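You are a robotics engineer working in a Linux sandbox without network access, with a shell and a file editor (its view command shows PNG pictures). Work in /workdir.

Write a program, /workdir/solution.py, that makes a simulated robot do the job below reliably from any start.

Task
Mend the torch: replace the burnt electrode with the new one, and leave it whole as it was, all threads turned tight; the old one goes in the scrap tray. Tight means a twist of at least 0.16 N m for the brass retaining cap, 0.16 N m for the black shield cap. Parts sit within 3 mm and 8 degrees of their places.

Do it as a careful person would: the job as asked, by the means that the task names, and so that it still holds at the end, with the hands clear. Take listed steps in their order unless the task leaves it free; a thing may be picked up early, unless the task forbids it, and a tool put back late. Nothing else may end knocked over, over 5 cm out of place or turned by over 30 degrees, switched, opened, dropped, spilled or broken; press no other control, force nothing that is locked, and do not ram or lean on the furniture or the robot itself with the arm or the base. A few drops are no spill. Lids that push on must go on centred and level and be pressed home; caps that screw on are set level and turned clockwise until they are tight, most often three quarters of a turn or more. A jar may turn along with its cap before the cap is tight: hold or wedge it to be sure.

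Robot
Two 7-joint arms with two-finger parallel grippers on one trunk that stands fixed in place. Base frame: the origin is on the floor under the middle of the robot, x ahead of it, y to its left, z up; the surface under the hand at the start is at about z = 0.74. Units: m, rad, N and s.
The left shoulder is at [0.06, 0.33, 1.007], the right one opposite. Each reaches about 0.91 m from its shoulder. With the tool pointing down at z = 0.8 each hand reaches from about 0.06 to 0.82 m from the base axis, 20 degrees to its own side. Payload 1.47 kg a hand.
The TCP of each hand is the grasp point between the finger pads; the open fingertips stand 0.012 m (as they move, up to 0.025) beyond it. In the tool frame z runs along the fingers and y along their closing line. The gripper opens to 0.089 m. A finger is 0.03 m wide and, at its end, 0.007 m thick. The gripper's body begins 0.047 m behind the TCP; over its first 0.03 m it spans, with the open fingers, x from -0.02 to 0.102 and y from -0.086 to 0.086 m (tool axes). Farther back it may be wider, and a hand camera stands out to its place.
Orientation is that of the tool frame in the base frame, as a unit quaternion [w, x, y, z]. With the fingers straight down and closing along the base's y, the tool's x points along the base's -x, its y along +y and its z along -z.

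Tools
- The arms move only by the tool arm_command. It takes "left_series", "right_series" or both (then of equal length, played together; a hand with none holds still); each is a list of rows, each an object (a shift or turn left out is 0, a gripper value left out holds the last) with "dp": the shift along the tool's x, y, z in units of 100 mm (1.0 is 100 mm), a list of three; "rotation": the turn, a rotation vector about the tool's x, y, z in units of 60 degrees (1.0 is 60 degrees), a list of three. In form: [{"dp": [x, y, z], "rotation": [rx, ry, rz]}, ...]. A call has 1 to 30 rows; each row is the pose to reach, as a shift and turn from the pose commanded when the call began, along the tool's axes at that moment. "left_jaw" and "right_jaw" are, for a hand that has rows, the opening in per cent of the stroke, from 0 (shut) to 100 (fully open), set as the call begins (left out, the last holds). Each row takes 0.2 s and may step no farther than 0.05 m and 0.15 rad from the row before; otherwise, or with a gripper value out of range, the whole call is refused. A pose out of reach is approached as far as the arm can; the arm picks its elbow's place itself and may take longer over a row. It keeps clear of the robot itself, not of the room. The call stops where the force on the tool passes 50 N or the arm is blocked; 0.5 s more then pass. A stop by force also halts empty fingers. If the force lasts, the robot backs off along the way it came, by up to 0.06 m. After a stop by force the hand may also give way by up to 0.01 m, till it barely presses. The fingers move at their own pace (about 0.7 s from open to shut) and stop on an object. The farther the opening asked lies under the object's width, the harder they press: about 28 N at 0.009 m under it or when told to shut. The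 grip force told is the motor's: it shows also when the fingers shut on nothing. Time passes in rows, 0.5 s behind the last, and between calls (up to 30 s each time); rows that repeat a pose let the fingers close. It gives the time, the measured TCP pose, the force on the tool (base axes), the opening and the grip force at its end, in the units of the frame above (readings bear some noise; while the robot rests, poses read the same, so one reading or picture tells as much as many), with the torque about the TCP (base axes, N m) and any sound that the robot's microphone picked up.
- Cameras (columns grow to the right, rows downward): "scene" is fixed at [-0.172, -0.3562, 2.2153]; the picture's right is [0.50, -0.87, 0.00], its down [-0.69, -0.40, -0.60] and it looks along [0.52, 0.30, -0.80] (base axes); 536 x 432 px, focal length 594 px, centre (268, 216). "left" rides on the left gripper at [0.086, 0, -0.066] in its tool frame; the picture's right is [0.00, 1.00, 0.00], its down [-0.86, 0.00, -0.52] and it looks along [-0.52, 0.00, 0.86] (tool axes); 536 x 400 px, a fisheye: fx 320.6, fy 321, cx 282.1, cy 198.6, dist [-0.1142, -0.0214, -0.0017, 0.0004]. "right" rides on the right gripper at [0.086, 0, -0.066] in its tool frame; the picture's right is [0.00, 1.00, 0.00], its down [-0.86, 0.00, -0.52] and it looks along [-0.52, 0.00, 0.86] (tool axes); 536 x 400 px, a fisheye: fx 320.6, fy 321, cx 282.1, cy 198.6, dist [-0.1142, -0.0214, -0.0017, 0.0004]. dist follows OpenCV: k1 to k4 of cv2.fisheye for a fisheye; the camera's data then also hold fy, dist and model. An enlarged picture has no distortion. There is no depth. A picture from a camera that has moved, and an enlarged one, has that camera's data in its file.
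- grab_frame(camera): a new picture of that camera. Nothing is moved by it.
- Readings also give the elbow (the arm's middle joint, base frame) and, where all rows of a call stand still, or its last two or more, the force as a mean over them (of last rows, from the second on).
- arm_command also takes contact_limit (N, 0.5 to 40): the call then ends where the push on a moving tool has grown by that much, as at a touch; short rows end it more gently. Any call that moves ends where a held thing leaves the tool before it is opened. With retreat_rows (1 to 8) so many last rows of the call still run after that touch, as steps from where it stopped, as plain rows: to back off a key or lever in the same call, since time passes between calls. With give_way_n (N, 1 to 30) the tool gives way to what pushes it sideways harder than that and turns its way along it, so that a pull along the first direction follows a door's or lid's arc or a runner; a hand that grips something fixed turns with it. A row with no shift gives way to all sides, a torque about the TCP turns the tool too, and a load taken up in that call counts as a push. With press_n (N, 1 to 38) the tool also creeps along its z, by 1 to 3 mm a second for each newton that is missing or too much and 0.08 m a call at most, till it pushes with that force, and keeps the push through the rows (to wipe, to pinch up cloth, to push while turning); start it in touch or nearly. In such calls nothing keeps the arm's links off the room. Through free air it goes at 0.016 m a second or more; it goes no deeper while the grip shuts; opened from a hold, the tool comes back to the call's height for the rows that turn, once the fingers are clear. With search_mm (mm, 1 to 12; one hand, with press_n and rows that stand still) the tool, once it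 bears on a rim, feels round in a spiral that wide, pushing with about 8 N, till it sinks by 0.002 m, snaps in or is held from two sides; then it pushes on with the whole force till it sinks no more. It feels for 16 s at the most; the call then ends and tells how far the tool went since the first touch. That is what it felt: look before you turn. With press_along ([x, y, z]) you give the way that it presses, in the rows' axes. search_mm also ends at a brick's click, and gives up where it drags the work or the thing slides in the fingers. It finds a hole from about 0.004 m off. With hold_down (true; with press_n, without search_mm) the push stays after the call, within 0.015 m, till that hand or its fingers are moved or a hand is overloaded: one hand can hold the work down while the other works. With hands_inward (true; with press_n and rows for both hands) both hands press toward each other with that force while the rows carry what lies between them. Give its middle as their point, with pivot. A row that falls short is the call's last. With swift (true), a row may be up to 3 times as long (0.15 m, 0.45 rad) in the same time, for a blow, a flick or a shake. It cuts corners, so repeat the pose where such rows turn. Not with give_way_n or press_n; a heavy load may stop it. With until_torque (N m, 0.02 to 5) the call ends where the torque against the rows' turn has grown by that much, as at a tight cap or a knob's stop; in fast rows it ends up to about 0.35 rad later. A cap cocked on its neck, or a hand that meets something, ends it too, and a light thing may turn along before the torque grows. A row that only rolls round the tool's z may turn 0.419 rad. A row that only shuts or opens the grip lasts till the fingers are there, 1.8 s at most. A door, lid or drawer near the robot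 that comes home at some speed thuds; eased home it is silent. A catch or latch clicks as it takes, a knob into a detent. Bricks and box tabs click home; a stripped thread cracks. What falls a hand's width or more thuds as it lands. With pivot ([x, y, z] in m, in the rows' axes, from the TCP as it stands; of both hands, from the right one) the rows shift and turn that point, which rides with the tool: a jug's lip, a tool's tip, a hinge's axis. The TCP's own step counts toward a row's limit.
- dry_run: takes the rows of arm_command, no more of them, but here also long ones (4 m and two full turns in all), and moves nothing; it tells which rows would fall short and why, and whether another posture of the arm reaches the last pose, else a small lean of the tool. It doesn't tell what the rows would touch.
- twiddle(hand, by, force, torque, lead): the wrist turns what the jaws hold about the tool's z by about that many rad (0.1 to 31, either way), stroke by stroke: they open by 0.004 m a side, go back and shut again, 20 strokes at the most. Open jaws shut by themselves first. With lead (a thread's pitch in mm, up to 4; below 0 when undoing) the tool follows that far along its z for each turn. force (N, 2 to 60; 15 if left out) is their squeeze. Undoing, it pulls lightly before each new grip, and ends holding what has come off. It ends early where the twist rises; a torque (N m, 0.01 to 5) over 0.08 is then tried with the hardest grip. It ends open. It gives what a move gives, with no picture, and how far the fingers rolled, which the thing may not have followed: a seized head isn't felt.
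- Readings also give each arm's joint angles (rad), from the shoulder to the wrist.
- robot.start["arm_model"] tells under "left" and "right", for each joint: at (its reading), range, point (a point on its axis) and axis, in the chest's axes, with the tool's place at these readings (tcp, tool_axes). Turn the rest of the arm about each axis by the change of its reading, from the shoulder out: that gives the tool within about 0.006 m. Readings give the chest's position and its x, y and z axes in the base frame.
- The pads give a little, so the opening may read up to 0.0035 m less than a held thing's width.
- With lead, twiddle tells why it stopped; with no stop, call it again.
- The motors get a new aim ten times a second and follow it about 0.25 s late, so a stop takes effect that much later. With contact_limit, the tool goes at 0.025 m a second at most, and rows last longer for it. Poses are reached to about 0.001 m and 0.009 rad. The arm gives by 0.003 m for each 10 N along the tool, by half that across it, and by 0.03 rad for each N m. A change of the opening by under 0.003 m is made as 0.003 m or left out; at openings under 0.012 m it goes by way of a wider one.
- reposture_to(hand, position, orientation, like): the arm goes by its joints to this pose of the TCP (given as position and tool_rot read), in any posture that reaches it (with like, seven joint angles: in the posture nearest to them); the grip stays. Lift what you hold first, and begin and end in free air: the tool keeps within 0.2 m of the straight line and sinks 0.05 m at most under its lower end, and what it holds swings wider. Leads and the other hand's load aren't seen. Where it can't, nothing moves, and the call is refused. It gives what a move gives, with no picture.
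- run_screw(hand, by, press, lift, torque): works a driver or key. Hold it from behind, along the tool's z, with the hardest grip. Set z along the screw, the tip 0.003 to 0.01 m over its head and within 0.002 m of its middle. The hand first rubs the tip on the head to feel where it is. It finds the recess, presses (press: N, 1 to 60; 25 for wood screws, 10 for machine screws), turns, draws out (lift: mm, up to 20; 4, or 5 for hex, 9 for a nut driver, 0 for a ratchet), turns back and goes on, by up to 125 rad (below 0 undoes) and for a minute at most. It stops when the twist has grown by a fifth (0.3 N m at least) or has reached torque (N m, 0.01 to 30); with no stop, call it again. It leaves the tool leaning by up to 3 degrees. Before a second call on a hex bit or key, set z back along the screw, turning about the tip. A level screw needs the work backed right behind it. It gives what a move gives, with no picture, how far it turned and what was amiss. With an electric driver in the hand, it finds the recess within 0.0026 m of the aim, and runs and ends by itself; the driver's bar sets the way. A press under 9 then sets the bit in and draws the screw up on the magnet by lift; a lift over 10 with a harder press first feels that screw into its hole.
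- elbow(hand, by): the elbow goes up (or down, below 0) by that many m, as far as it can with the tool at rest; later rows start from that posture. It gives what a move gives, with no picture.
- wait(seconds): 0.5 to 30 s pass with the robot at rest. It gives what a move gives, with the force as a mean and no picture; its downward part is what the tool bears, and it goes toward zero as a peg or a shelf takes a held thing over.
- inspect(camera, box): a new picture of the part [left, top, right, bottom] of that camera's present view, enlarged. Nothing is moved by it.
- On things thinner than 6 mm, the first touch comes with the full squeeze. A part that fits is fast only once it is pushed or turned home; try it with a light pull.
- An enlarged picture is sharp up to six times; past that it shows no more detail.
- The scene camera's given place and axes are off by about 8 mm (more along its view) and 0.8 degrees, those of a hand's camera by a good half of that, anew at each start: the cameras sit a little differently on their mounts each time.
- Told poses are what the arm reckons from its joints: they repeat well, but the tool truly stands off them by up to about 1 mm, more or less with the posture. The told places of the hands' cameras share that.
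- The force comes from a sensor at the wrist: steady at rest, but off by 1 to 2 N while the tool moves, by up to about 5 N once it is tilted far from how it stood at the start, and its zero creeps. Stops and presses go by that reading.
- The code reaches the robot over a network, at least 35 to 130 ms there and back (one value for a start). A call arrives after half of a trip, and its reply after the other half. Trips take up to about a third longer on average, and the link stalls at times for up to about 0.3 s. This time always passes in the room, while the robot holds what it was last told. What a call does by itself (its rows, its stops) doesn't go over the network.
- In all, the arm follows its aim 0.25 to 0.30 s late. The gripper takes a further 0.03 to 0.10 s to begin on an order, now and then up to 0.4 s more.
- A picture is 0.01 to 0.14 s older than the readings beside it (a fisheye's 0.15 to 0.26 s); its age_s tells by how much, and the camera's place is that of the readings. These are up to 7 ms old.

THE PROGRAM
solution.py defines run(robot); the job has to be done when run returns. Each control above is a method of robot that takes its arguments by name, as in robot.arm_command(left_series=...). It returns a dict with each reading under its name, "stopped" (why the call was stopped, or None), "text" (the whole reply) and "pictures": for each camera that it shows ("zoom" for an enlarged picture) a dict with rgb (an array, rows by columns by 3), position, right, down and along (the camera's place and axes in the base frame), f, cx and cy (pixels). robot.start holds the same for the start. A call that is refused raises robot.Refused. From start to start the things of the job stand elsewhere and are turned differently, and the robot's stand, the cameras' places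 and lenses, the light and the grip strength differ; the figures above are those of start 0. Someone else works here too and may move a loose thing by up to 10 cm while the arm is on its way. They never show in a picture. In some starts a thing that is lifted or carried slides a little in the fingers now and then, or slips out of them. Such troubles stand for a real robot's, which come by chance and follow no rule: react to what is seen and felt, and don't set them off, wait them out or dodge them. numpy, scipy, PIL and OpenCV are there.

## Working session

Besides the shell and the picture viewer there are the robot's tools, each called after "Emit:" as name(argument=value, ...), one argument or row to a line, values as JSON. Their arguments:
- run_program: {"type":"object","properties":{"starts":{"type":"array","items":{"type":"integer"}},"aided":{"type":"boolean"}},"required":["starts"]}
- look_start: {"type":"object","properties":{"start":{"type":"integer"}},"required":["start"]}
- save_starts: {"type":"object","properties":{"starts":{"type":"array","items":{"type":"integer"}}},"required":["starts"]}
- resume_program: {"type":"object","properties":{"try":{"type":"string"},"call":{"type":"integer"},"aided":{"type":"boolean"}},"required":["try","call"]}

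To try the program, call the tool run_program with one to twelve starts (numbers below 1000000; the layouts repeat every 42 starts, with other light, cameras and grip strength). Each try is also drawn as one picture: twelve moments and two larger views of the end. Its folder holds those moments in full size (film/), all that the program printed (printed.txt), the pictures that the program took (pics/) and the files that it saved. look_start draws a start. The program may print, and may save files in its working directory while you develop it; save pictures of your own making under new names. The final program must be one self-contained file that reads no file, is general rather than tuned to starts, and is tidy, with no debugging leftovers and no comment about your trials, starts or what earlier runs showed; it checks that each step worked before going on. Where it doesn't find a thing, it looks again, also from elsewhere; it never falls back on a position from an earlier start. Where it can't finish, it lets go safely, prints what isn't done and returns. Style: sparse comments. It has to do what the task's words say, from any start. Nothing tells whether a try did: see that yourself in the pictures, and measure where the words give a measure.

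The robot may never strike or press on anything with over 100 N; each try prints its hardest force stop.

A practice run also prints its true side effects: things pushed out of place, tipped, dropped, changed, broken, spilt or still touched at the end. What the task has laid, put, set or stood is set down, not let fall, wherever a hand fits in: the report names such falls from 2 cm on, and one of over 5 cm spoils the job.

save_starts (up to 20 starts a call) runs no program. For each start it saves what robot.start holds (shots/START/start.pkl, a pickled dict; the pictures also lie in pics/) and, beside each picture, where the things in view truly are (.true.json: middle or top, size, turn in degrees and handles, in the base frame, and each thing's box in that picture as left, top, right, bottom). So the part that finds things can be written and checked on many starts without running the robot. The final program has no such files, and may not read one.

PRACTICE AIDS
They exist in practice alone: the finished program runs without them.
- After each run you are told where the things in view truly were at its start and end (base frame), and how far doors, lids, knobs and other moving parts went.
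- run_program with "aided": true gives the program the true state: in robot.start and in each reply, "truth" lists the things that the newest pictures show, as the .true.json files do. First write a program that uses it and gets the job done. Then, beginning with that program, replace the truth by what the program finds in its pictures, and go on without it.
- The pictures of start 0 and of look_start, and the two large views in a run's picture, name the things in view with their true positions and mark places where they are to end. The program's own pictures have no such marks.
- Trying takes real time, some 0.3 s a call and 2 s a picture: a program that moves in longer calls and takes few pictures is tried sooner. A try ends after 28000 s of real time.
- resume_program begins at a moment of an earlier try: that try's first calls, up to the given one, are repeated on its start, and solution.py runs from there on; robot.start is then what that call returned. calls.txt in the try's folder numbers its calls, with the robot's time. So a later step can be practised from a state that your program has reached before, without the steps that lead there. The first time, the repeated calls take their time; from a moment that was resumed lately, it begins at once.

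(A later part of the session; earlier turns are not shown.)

View /workdir/v/a.png

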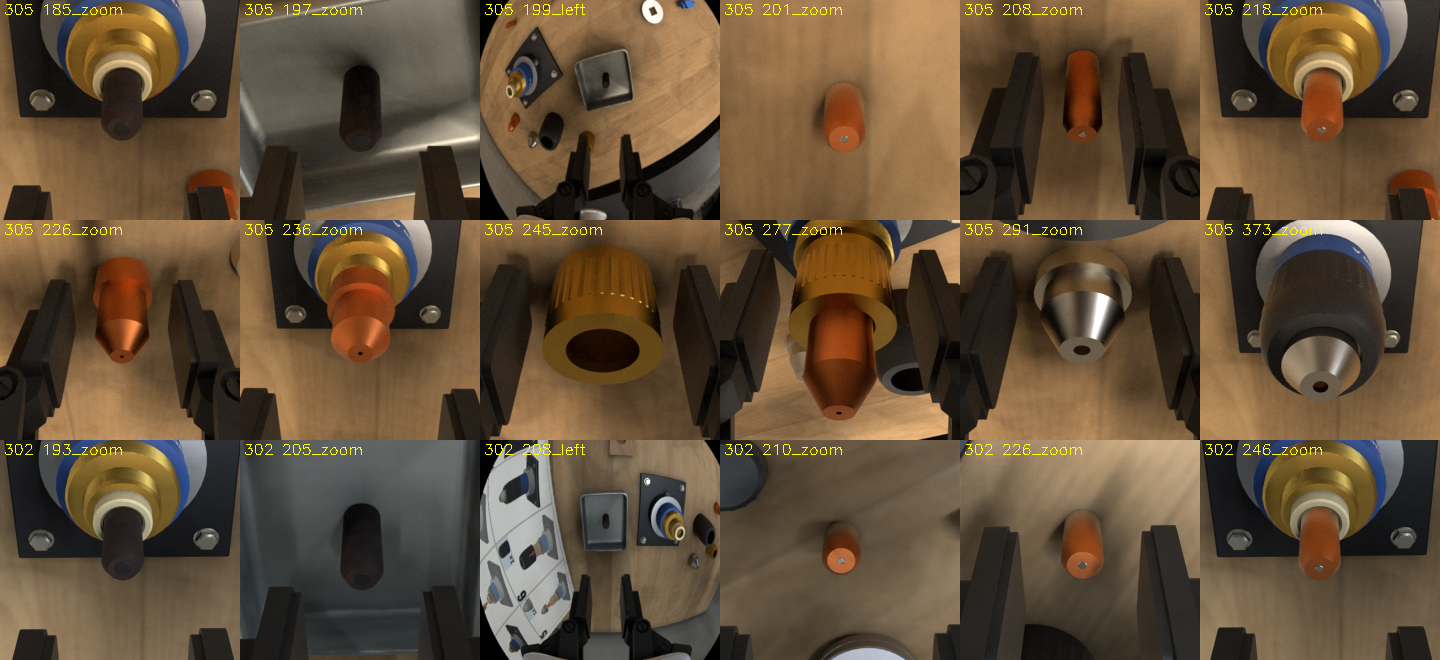

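Emit:
run_program(
  starts=[312,313,314,315,316,317,318,319,320,321,322,323],
)

```text
start 312: the program ran to its end; ended at 611 s after 332 calls; force stops 0; side effects: none; picture: runs/041_start312/film.png
truly, at the start (base frame, m): new electrode middle [0.664, 0.149, 0.758], turned 70.0 degrees; torch shield middle [0.65, 0.26, 0.85], turned -90.0 degrees; black shield cap middle [0.65, 0.26, 0.82], turned -90.0 degrees; plasma scrap top [0.583, 0.109, 0.744], turned 87.0 degrees; blue wire guide middle [0.605, -0.074, 0.755], turned -90.0 degrees; drive roll middle [0.61, 0.012, 0.747], turned -90.0 degrees
truly, at the end (base frame, m): new electrode middle [0.65, 0.26, 0.832], turned 71.0 degrees; copper nozzle middle [0.65, 0.26, 0.837], turned -75.0 degrees; torch shield middle [0.651, 0.26, 0.85], turned -90.0 degrees; brass retaining cap middle [0.65, 0.26, 0.819], turned 107.0 degrees; black shield cap middle [0.65, 0.26, 0.82], turned 92.0 degrees; burnt electrode middle [0.583, 0.108, 0.762], turned -90.0 degrees; plasma scrap top [0.583, 0.109, 0.744], turned 87.0 degrees; scrap tray middle [0.583, 0.109, 0.752], turned 87.0 degrees; drive roll middle [0.61, 0.012, 0.747], turned -90.0 degrees; drive roll middle [0.69, 0.012, 0.747], turned -90.0 degrees; white wire guide middle [0.665, -0.07, 0.755], turned -90.0 degrees; black roll knob middle [0.785, 0.01, 0.749], turned -90.0 degrees; brass wire guide middle [0.725, -0.073, 0.755], turned -90.0 degrees; black roll knob middle [0.785, -0.06, 0.749], turned -90.0 degrees; pressure arm middle [0.618, -0.482, 0.752], turned -90.0 degrees
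The brass retaining cap is turned to 0.29 N m.
The black shield cap is turned to 0.27 N m.
The torch is mended.

start 313: the program ran to its end; ended at 562 s after 311 calls; force stops 0; side effects: none; picture: runs/041_start313/film.png
truly, at the start (base frame, m): new electrode middle [0.586, 0.035, 0.758], turned -152.0 degrees; torch shield middle [0.55, 0.16, 0.85], turned -90.0 degrees; black shield cap middle [0.55, 0.16, 0.82], turned -90.0 degrees; plasma scrap top [0.465, 0.024, 0.744], turned -102.0 degrees; scrap tray middle [0.465, 0.024, 0.752], turned -102.0 degrees; drive roll middle [0.51, -0.088, 0.747], turned -90.0 degrees; blue wire guide middle [0.505, -0.174, 0.755], turned -90.0 degrees; white wire guide middle [0.565, -0.17, 0.755], turned -90.0 degrees; drive roll middle [0.59, -0.088, 0.747], turned -90.0 degrees; brass wire guide middle [0.625, -0.173, 0.755], turned -90.0 degrees; black roll knob middle [0.685, -0.09, 0.749], turned -90.0 degrees; black roll knob middle [0.685, -0.16, 0.749], turned -90.0 degrees
truly, at the end (base frame, m): new electrode middle [0.55, 0.16, 0.832], turned 119.0 degrees; copper nozzle middle [0.55, 0.16, 0.837], turned -90.0 degrees; torch shield middle [0.55, 0.16, 0.85], turned -90.0 degrees; brass retaining cap middle [0.55, 0.16, 0.819], turned 105.0 degrees; black shield cap middle [0.55, 0.16, 0.82], turned 106.0 degrees; burnt electrode middle [0.466, 0.023, 0.762], turned -30.0 degrees; plasma scrap top [0.465, 0.024, 0.744], turned -102.0 degrees; pressure arm middle [0.518, -0.582, 0.752], turned -90.0 degrees; scrap tray middle [0.465, 0.024, 0.752], turned -102.0 degrees; pressure arm middle [0.613, -0.582, 0.752], turned -90.0 degrees; leaflet middle [0.876, 0.111,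 0.873], turned -100.0 degrees; drive roll middle [0.59, -0.088, 0.747], turned -90.0 degrees; drive roll middle [0.51, -0.088, 0.747], turned -90.0 degrees; black roll knob middle [0.685, -0.09, 0.749], turned -90.0 degrees; white wire guide middle [0.565, -0.17, 0.755], turned -90.0 degrees; blue wire guide middle [0.505, -0.174, 0.755], turned -90.0 degrees
The brass retaining cap is turned to 0.30 N m.
The black shield cap is turned to 0.28 N m.
The torch is mended.

start 314: the program ran to its end; ended at 613 s after 358 calls; force stops 0; side effects: none; picture: runs/041_start314/film.png
truly, at the start (base frame, m): new electrode middle [0.697, 0.198, 0.758], turned -77.0 degrees; torch shield middle [0.55, 0.16, 0.85], turned -90.0 degrees; black shield cap middle [0.55, 0.16, 0.82], turned -90.0 degrees; plasma scrap top [0.524, 0.024, 0.744], turned 158.0 degrees; drive roll middle [0.51, -0.088, 0.747], turned -90.0 degrees; scrap tray middle [0.524, 0.024, 0.752], turned 158.0 degrees; blue wire guide middle [0.505, -0.174, 0.755], turned -90.0 degrees; white wire guide middle [0.565, -0.17, 0.755], turned -90.0 degrees; drive roll middle [0.59, -0.088, 0.747], turned -90.0 degrees; brass wire guide middle [0.625, -0.173, 0.755], turned -90.0 degrees; black roll knob middle [0.685, -0.09, 0.749], turned -90.0 degrees; black roll knob middle [0.685, -0.16, 0.749], turned -90.0 degrees
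truly, at the end (base frame, m): copper nozzle middle [0.55, 0.16, 0.837], turned -89.0 degrees; torch shield middle [0.55, 0.16, 0.85], turned -31.0 degrees; brass retaining cap middle [0.55, 0.16, 0.819], turned 108.0 degrees; black shield cap middle [0.55, 0.16, 0.82], turned 106.0 degrees; burnt electrode middle [0.526, 0.024, 0.762], turned -90.0 degrees; plasma scrap top [0.524, 0.024, 0.744], turned 158.0 degrees; scrap tray middle [0.524, 0.024, 0.752], turned 158.0 degrees; pressure arm middle [0.518, -0.582, 0.752], turned -90.0 degrees; pressure arm middle [0.613, -0.582, 0.752], turned -90.0 degrees; drive roll middle [0.59, -0.088, 0.747], turned -90.0 degrees; drive roll middle [0.51, -0.088, 0.747], turned -90.0 degrees; leaflet middle [0.885, 0.146, 0.873], turned -86.0 degrees; black roll knob middle [0.685, -0.09, 0.749], turned -90.0 degrees; white wire guide middle [0.565, -0.17, 0.755], turned -90.0 degrees; blue wire guide middle [0.505, -0.174, 0.755], turned -90.0 degrees; brass wire guide middle [0.625, -0.173, 0.755], turned -90.0 degrees
The brass retaining cap is turned to 0.28 N m.
Looking for it again: the shield slipped out of the fingers.
The black shield cap is turned to 0.30 N m.
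The torch is mended.

start 315: the program ran to its end; ended at 564 s after 327 calls; force stops 0; side effects: none; picture: runs/041_start315/film.png
truly, at the start (base frame, m): new electrode middle [0.711, -0.044, 0.758], turned -112.0 degrees; torch shield middle [0.55, 0.16, 0.85], turned -90.0 degrees; black shield cap middle [0.55, 0.16, 0.82], turned -90.0 degrees; plasma scrap top [0.545, 0.003, 0.744], turned -106.0 degrees; drive roll middle [0.51, -0.088, 0.747], turned -90.0 degrees; blue wire guide middle [0.505, -0.174, 0.755], turned -90.0 degrees; scrap tray middle [0.545, 0.003, 0.752], turned -106.0 degrees; white wire guide middle [0.565, -0.17, 0.755], turned -90.0 degrees; drive roll middle [0.59, -0.088, 0.747], turned -90.0 degrees; brass wire guide middle [0.625, -0.173, 0.755], turned -90.0 degrees; black roll knob middle [0.685, -0.09, 0.749], turned -90.0 degrees; black roll knob middle [0.685, -0.16, 0.749], turned -90.0 degrees
truly, at the end (base frame, m): new electrode middle [0.55, 0.16, 0.832], turned -51.0 degrees; copper nozzle middle [0.55, 0.16, 0.837], turned -90.0 degrees; torch shield middle [0.55, 0.16, 0.85], turned -95.0 degrees; brass retaining cap middle [0.55, 0.16, 0.819], turned 108.0 degrees; black shield cap middle [0.55, 0.16, 0.82], turned 110.0 degrees; burnt electrode middle [0.547, 0.008, 0.762], turned -30.0 degrees; plasma scrap top [0.545, 0.003, 0.744], turned -106.0 degrees; scrap tray middle [0.545, 0.003, 0.752], turned -106.0 degrees; pressure arm middle [0.518, -0.582, 0.752], turned -90.0 degrees; leaflet middle [0.864, 0.203, 0.873], turned -82.0 degrees; drive roll middle [0.59, -0.088, 0.747], turned -90.0 degrees; drive roll middle [0.51, -0.088, 0.747], turned -90.0 degrees;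 pressure arm middle [0.613, -0.582, 0.752], turned -90.0 degrees; black roll knob middle [0.685, -0.09, 0.749], turned -90.0 degrees; white wire guide middle [0.565, -0.17, 0.755], turned -90.0 degrees; blue wire guide middle [0.505, -0.174, 0.755], turned -90.0 degrees
The brass retaining cap is turned to 0.30 N m.
The black shield cap is turned to 0.28 N m.
The torch is mended.

start 316: the program ran to its end; ended at 629 s after 357 calls; force stops 0; side effects: none; picture: runs/041_start316/film.png
truly, at the start (base frame, m): new electrode middle [0.804, 0.213, 0.758], turned -144.0 degrees; torch shield middle [0.65, 0.26, 0.85], turned -90.0 degrees; black shield cap middle [0.65, 0.26, 0.82], turned -90.0 degrees; plasma scrap top [0.627, 0.115, 0.744], turned 50.0 degrees; blue wire guide middle [0.605, -0.074, 0.755], turned -90.0 degrees; drive roll middle [0.61, 0.012, 0.747], turned -90.0 degrees; white wire guide middle [0.665, -0.07, 0.755], turned -90.0 degrees; scrap tray middle [0.627, 0.115, 0.752], turned 50.0 degrees; drive roll middle [0.69, 0.012, 0.747], turned -90.0 degrees; brass wire guide middle [0.725, -0.073, 0.755], turned -90.0 degrees
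truly, at the end (base frame, m): copper nozzle middle [0.65, 0.26, 0.837], turned -90.0 degrees; torch shield middle [0.65, 0.26, 0.85], turned 93.0 degrees; brass retaining cap middle [0.65, 0.26, 0.819], turned 107.0 degrees; black shield cap middle [0.65, 0.26, 0.82], turned 109.0 degrees; scrap tray middle [0.627, 0.115, 0.752], turned 50.0 degrees; drive roll middle [0.61, 0.012, 0.747], turned -90.0 degrees; blue wire guide middle [0.605, -0.074, 0.755], turned -90.0 degrees; black roll knob middle [0.785, 0.01, 0.749], turned -90.0 degrees; pressure arm middle [0.618, -0.482, 0.752], turned -90.0 degrees
The brass retaining cap is turned to 0.29 N m.
The black shield cap is turned to 0.28 N m.
The torch is mended.

start 317: the program ran to its end; ended at 621 s after 352 calls; force stops 0; side effects: none; picture: runs/041_start317/film.png
truly, at the start (base frame, m): new electrode middle [0.775, 0.26, 0.758], turned 69.0 degrees; torch shield middle [0.7, 0.21, 0.85], turned -90.0 degrees; black shield cap middle [0.7, 0.21, 0.82], turned -90.0 degrees; plasma scrap top [0.692, 0.064, 0.744], turned -106.0 degrees; blue wire guide middle [0.655, -0.124, 0.755], turned -90.0 degrees; drive roll middle [0.66, -0.038, 0.747], turned -90.0 degrees
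truly, at the end (base frame, m): new electrode middle [0.7, 0.21, 0.832], turned 19.0 degrees; copper nozzle middle [0.7, 0.21, 0.837], turned -90.0 degrees; torch shield middle [0.701, 0.21, 0.85], turned -72.0 degrees; brass retaining cap middle [0.7, 0.21, 0.819], turned 106.0 degrees; black shield cap middle [0.7, 0.21, 0.82], turned 108.0 degrees; burnt electrode middle [0.692, 0.062, 0.75], turned -90.0 degrees; plasma scrap top [0.691, 0.063, 0.744], turned -105.0 degrees; scrap tray middle [0.691, 0.063, 0.752], turned -105.0 degrees; drive roll middle [0.66, -0.038, 0.747], turned -90.0 degrees; drive roll middle [0.74, -0.038, 0.747], turned -90.0 degrees; blue wire guide middle [0.655, -0.124, 0.755], turned -90.0 degrees; pressure arm middle [0.668, -0.532, 0.752], turned -90.0 degrees; white wire guide middle [0.715, -0.12, 0.755], turned -90.0 degrees; leaflet middle [0.922, 0.306, 0.873], turned -85.0 degrees; black roll knob middle [0.835, -0.04, 0.749], turned -90.0 degrees
Looking for it again: the burnt electrode slipped out of the fingers.
The brass retaining cap is turned to 0.28 N m.
The black shield cap is turned to 0.28 N m.
The torch is mended.

start 318: the program ran to its end; ended at 570 s after 330 calls; force stops 0; side effects: none; picture: runs/041_start318/film.png
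truly, at the start (base frame, m): new electrode middle [0.801, 0.174, 0.758], turned 4.0 degrees; torch shield middle [0.7, 0.21, 0.85], turned -90.0 degrees; black shield cap middle [0.7, 0.21, 0.82], turned -90.0 degrees; plasma scrap top [0.657, 0.067, 0.744], turned 74.0 degrees; blue wire guide middle [0.655, -0.124, 0.755], turned -90.0 degrees; drive roll middle [0.66, -0.038, 0.747], turned -90.0 degrees; scrap tray middle [0.657, 0.067, 0.752], turned 74.0 degrees
truly, at the end (base frame, m): new electrode middle [0.7, 0.21, 0.832], turned 14.0 degrees; copper nozzle middle [0.7, 0.21, 0.837], turned -90.0 degrees; torch shield middle [0.701, 0.21, 0.85], turned -90.0 degrees; brass retaining cap middle [0.7, 0.21, 0.819], turned 108.0 degrees; black shield cap middle [0.7, 0.21, 0.82], turned 106.0 degrees; burnt electrode middle [0.656, 0.066, 0.762], turned -30.0 degrees; plasma scrap top [0.657, 0.067, 0.744], turned 74.0 degrees; scrap tray middle [0.657, 0.067, 0.752], turned 74.0 degrees; drive roll middle [0.66, -0.038, 0.747], turned -90.0 degrees; drive roll middle [0.74, -0.038, 0.747], turned -90.0 degrees; blue wire guide middle [0.655, -0.124, 0.755], turned -90.0 degrees; pressure arm middle [0.668, -0.532, 0.752], turned -90.0 degrees; white wire guide middle [0.715, -0.12, 0.755], turned -90.0 degrees; black roll knob middle [0.835, -0.04, 0.749], turned -90.0 degrees
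The brass retaining cap is turned to 0.29 N m.
The black shield cap is turned to 0.30 N m.
The torch is mended.

start 319: the program ran to its end; ended at 553 s after 316 calls; force stops 0; side effects: none; picture: runs/041_start319/film.png
truly, at the start (base frame, m): new electrode middle [0.633, 0.11, 0.758], turned 92.0 degrees; torch shield middle [0.55, 0.16, 0.85], turned -90.0 degrees; black shield cap middle [0.55, 0.16, 0.82], turned -90.0 degrees; plasma scrap top [0.503, 0.02, 0.744], turned -90.0 degrees; blue wire guide middle [0.505, -0.174, 0.755], turned -90.0 degrees; drive roll middle [0.51, -0.088, 0.747], turned -90.0 degrees; white wire guide middle [0.565, -0.17, 0.755], turned -90.0 degrees; scrap tray middle [0.503, 0.02, 0.752], turned -90.0 degrees; drive roll middle [0.59, -0.088, 0.747], turned -90.0 degrees; brass wire guide middle [0.625, -0.173, 0.755], turned -90.0 degrees; black roll knob middle [0.685, -0.09, 0.749], turned -90.0 degrees; black roll knob middle [0.685, -0.16, 0.749], turned -90.0 degrees
truly, at the end (base frame, m): new electrode middle [0.55, 0.16, 0.832], turned 92.0 degrees; copper nozzle middle [0.55, 0.16, 0.837], turned -90.0 degrees; torch shield middle [0.55, 0.16, 0.85], turned -90.0 degrees; brass retaining cap middle [0.55, 0.16, 0.819], turned 108.0 degrees; black shield cap middle [0.55, 0.16, 0.82], turned 105.0 degrees; burnt electrode middle [0.506, 0.023, 0.762], turned -90.0 degrees; plasma scrap top [0.503, 0.02, 0.744], turned -90.0 degrees; pressure arm middle [0.518, -0.582, 0.752], turned -90.0 degrees; scrap tray middle [0.503, 0.02, 0.752], turned -90.0 degrees; pressure arm middle [0.613, -0.582, 0.752], turned -90.0 degrees; leaflet middle [0.862, 0.206, 0.873], turned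 -94.0 degrees; drive roll middle [0.59, -0.088, 0.747], turned -90.0 degrees; drive roll middle [0.51, -0.088, 0.747], turned -90.0 degrees; black roll knob middle [0.685, -0.09, 0.749], turned -90.0 degrees; white wire guide middle [0.565, -0.17, 0.755], turned -90.0 degrees; blue wire guide middle [0.505, -0.174, 0.755], turned -90.0 degrees
The brass retaining cap is turned to 0.29 N m.
The black shield cap is turned to 0.28 N m.
The torch is mended.

start 320: the program ran to its end; ended at 554 s after 312 calls; force stops 0; side effects: none; picture: runs/041_start320/film.png
truly, at the start (base frame, m): new electrode middle [0.561, 0.121, 0.758], turned -145.0 degrees; torch shield middle [0.7, 0.21, 0.85], turned -90.0 degrees; black shield cap middle [0.7, 0.21, 0.82], turned -90.0 degrees; plasma scrap top [0.676, 0.083, 0.744], turned -43.0 degrees; blue wire guide middle [0.655, -0.124, 0.755], turned -90.0 degrees; drive roll middle [0.66, -0.038, 0.747], turned -90.0 degrees; white wire guide middle [0.715, -0.12, 0.755], turned -90.0 degrees; scrap tray middle [0.676, 0.083, 0.752], turned -43.0 degrees; drive roll middle [0.74, -0.038, 0.747], turned -90.0 degrees; brass wire guide middle [0.775, -0.122, 0.755], turned -90.0 degrees
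truly, at the end (base frame, m): new electrode middle [0.7, 0.21, 0.832], turned -145.0 degrees; copper nozzle middle [0.7, 0.21, 0.837], turned -90.0 degrees; torch shield middle [0.7, 0.21, 0.85], turned -90.0 degrees; brass retaining cap middle [0.7, 0.21, 0.819], turned 107.0 degrees; black shield cap middle [0.7, 0.21, 0.82], turned 108.0 degrees; burnt electrode middle [0.677, 0.083, 0.762], turned -105.0 degrees; plasma scrap top [0.676, 0.083, 0.744], turned -43.0 degrees; scrap tray middle [0.676, 0.083, 0.752], turned -43.0 degrees; drive roll middle [0.66, -0.038, 0.747], turned -90.0 degrees; drive roll middle [0.74, -0.038, 0.747], turned -90.0 degrees; blue wire guide middle [0.655, -0.124, 0.755], turned -90.0 degrees; pressure arm middle [0.668, -0.532, 0.752], turned -90.0 degrees; white wire guide middle [0.715, -0.12, 0.755], turned -90.0 degrees; black roll knob middle [0.835, -0.04, 0.749], turned -90.0 degrees
The brass retaining cap is turned to 0.29 N m.
The black shield cap is turned to 0.28 N m.
The torch is mended.

start 321: the program ran to its end; ended at 564 s after 310 calls; force stops 0; side effects: none; picture: runs/041_start321/film.png
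truly, at the start (base frame, m): new electrode middle [0.701, 0.149, 0.758], turned 127.0 degrees; torch shield middle [0.6, 0.16, 0.85], turned -90.0 degrees; black shield cap middle [0.6, 0.16, 0.82], turned -90.0 degrees; plasma scrap top [0.545, 0.023, 0.744], turned -67.0 degrees; drive roll middle [0.56, -0.088, 0.747], turned -90.0 degrees; blue wire guide middle [0.555, -0.174, 0.755], turned -90.0 degrees; scrap tray middle [0.545, 0.023, 0.752], turned -67.0 degrees; white wire guide middle [0.615, -0.17, 0.755], turned -90.0 degrees; drive roll middle [0.64, -0.088, 0.747], turned -90.0 degrees; brass wire guide middle [0.675, -0.173, 0.755], turned -90.0 degrees
truly, at the end (base frame, m): new electrode middle [0.6, 0.16, 0.832], turned 127.0 degrees; copper nozzle middle [0.601, 0.16, 0.837], turned -89.0 degrees; torch shield middle [0.6, 0.16, 0.85], turned -83.0 degrees; brass retaining cap middle [0.6, 0.16, 0.819], turned 110.0 degrees; black shield cap middle [0.6, 0.16, 0.82], turned 111.0 degrees; burnt electrode middle [0.545, 0.028, 0.762], turned -135.0 degrees; plasma scrap top [0.545, 0.023, 0.744], turned -67.0 degrees; scrap tray middle [0.545, 0.023, 0.752], turned -67.0 degrees; pressure arm middle [0.568, -0.582, 0.752], turned -90.0 degrees; drive roll middle [0.56, -0.088, 0.747], turned -90.0 degrees; leaflet middle [0.88, 0.169, 0.873], turned -96.0 degrees; drive roll middle [0.64, -0.088, 0.747], turned -90.0 degrees; black roll knob middle [0.735, -0.09, 0.749], turned -90.0 degrees; pressure arm middle [0.663, -0.582, 0.752], turned -90.0 degrees; blue wire guide middle [0.555, -0.174, 0.755], turned -90.0 degrees; white wire guide middle [0.615, -0.17, 0.755], turned -90.0 degrees
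The brass retaining cap is turned to 0.29 N m.
The black shield cap is turned to 0.28 N m.
The torch is mended.

start 322: the program ran to its end; ended at 548 s after 310 calls; force stops 0; side effects: none; picture: runs/041_start322/film.png
truly, at the start (base frame, m): new electrode middle [0.713, 0.165, 0.758], turned -48.0 degrees; torch shield middle [0.7, 0.26, 0.85], turned -90.0 degrees; black shield cap middle [0.7, 0.26, 0.82], turned -90.0 degrees; plasma scrap top [0.666, 0.093, 0.744], turned -90.0 degrees; blue wire guide middle [0.655, -0.074, 0.755], turned -90.0 degrees
truly, at the end (base frame, m): new electrode middle [0.7, 0.26, 0.832], turned -48.0 degrees; copper nozzle middle [0.7, 0.26, 0.837], turned -90.0 degrees; torch shield middle [0.7, 0.26, 0.85], turned -76.0 degrees; brass retaining cap middle [0.7, 0.26, 0.819], turned 107.0 degrees; black shield cap middle [0.7, 0.26, 0.82], turned 107.0 degrees; burnt electrode middle [0.663, 0.091, 0.762], turned -90.0 degrees; plasma scrap top [0.666, 0.093, 0.744], turned -90.0 degrees; scrap tray middle [0.666, 0.093, 0.752], turned -90.0 degrees; drive roll middle [0.66, 0.012, 0.747], turned -90.0 degrees; drive roll middle [0.74, 0.012, 0.747], turned -90.0 degrees; blue wire guide middle [0.655, -0.074, 0.755], turned -90.0 degrees; white wire guide middle [0.715, -0.07, 0.755], turned -90.0 degrees; brass wire guide middle [0.775, -0.073, 0.755], turned -90.0 degrees; black roll knob middle [0.835, 0.01, 0.749], turned -90.0 degrees
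The brass retaining cap is turned to 0.28 N m.
The black shield cap is turned to 0.28 N m.
The torch is mended.

start 323: the program ran to its end; ended at 550 s after 307 calls; force stops 0; side effects: none; picture: runs/041_start323/film.png
truly, at the start (base frame, m): new electrode middle [0.589, 0.142, 0.758], turned -37.0 degrees; torch shield middle [0.6, 0.26, 0.85], turned -90.0 degrees; black shield cap middle [0.6, 0.26, 0.82], turned -90.0 degrees; plasma scrap top [0.508, 0.129, 0.744], turned -78.0 degrees
truly, at the end (base frame, m): new electrode middle [0.6, 0.26, 0.832], turned -38.0 degrees; copper nozzle middle [0.6, 0.26, 0.837], turned -89.0 degrees; torch shield middle [0.601, 0.26, 0.85], turned -89.0 degrees; brass retaining cap middle [0.6, 0.26, 0.819], turned 94.0 degrees; black shield cap middle [0.6, 0.26, 0.82], turned 108.0 degrees; burnt electrode middle [0.508, 0.127, 0.762], turned -90.0 degrees; plasma scrap top [0.508, 0.129, 0.744], turned -78.0 degrees; scrap tray middle [0.508, 0.129, 0.752], turned -78.0 degrees; drive roll middle [0.56, 0.012, 0.747], turned -90.0 degrees; drive roll middle [0.64, 0.012, 0.747], turned -90.0 degrees; blue wire guide middle [0.555, -0.074, 0.755], turned -90.0 degrees; white wire guide middle [0.615, -0.07, 0.755], turned -90.0 degrees; black roll knob middle [0.735, 0.01, 0.749], turned -90.0 degrees; leaflet middle [0.838, 0.28, 0.873], turned -91.0 degrees; brass wire guide middle [0.675, -0.073, 0.755], turned -90.0 degrees; black roll knob middle [0.735, -0.06, 0.749], turned -90.0 degrees
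The brass retaining cap is turned to 0.27 N m.
The black shield cap is turned to 0.27 N m.
The torch is mended.
```

```bash
cd /workdir; cat > chk.py <<'E'
import glob,cv2,numpy as np,os,sys
run,a,b=sys.argv[1],int(sys.argv[2]),int(sys.argv[3])
fs=[f for f in sorted(glob.glob(f'runs/{run}/pics/*.png')) if a<=int(os.path.basename(f)[:3])<=b]
ims=[]
for f in fs:
    im=cv2.resize(cv2.imread(f),(170,150),interpolation=cv2.INTER_AREA)
    im=np.clip(im*1.4,0,255).astype(np.uint8)
    cv2.putText(im,os.path.basename(f)[:3],(3,14),0,0.5,(0,255,255),1); ims.append(im)
while len(ims)%8: ims.append(ims[0]*0)
cv2.imwrite(sys.argv[4],np.vstack([np.hstack(ims[i:i+8]) for i in range(0,len(ims),8)]))
E
python chk.py 041_start316 170 420 v/a.png; python chk.py 041_start317 180 275 v/b.png; python chk.py 041_start314 185 235 v/c.png
```

```text
(no output)
```

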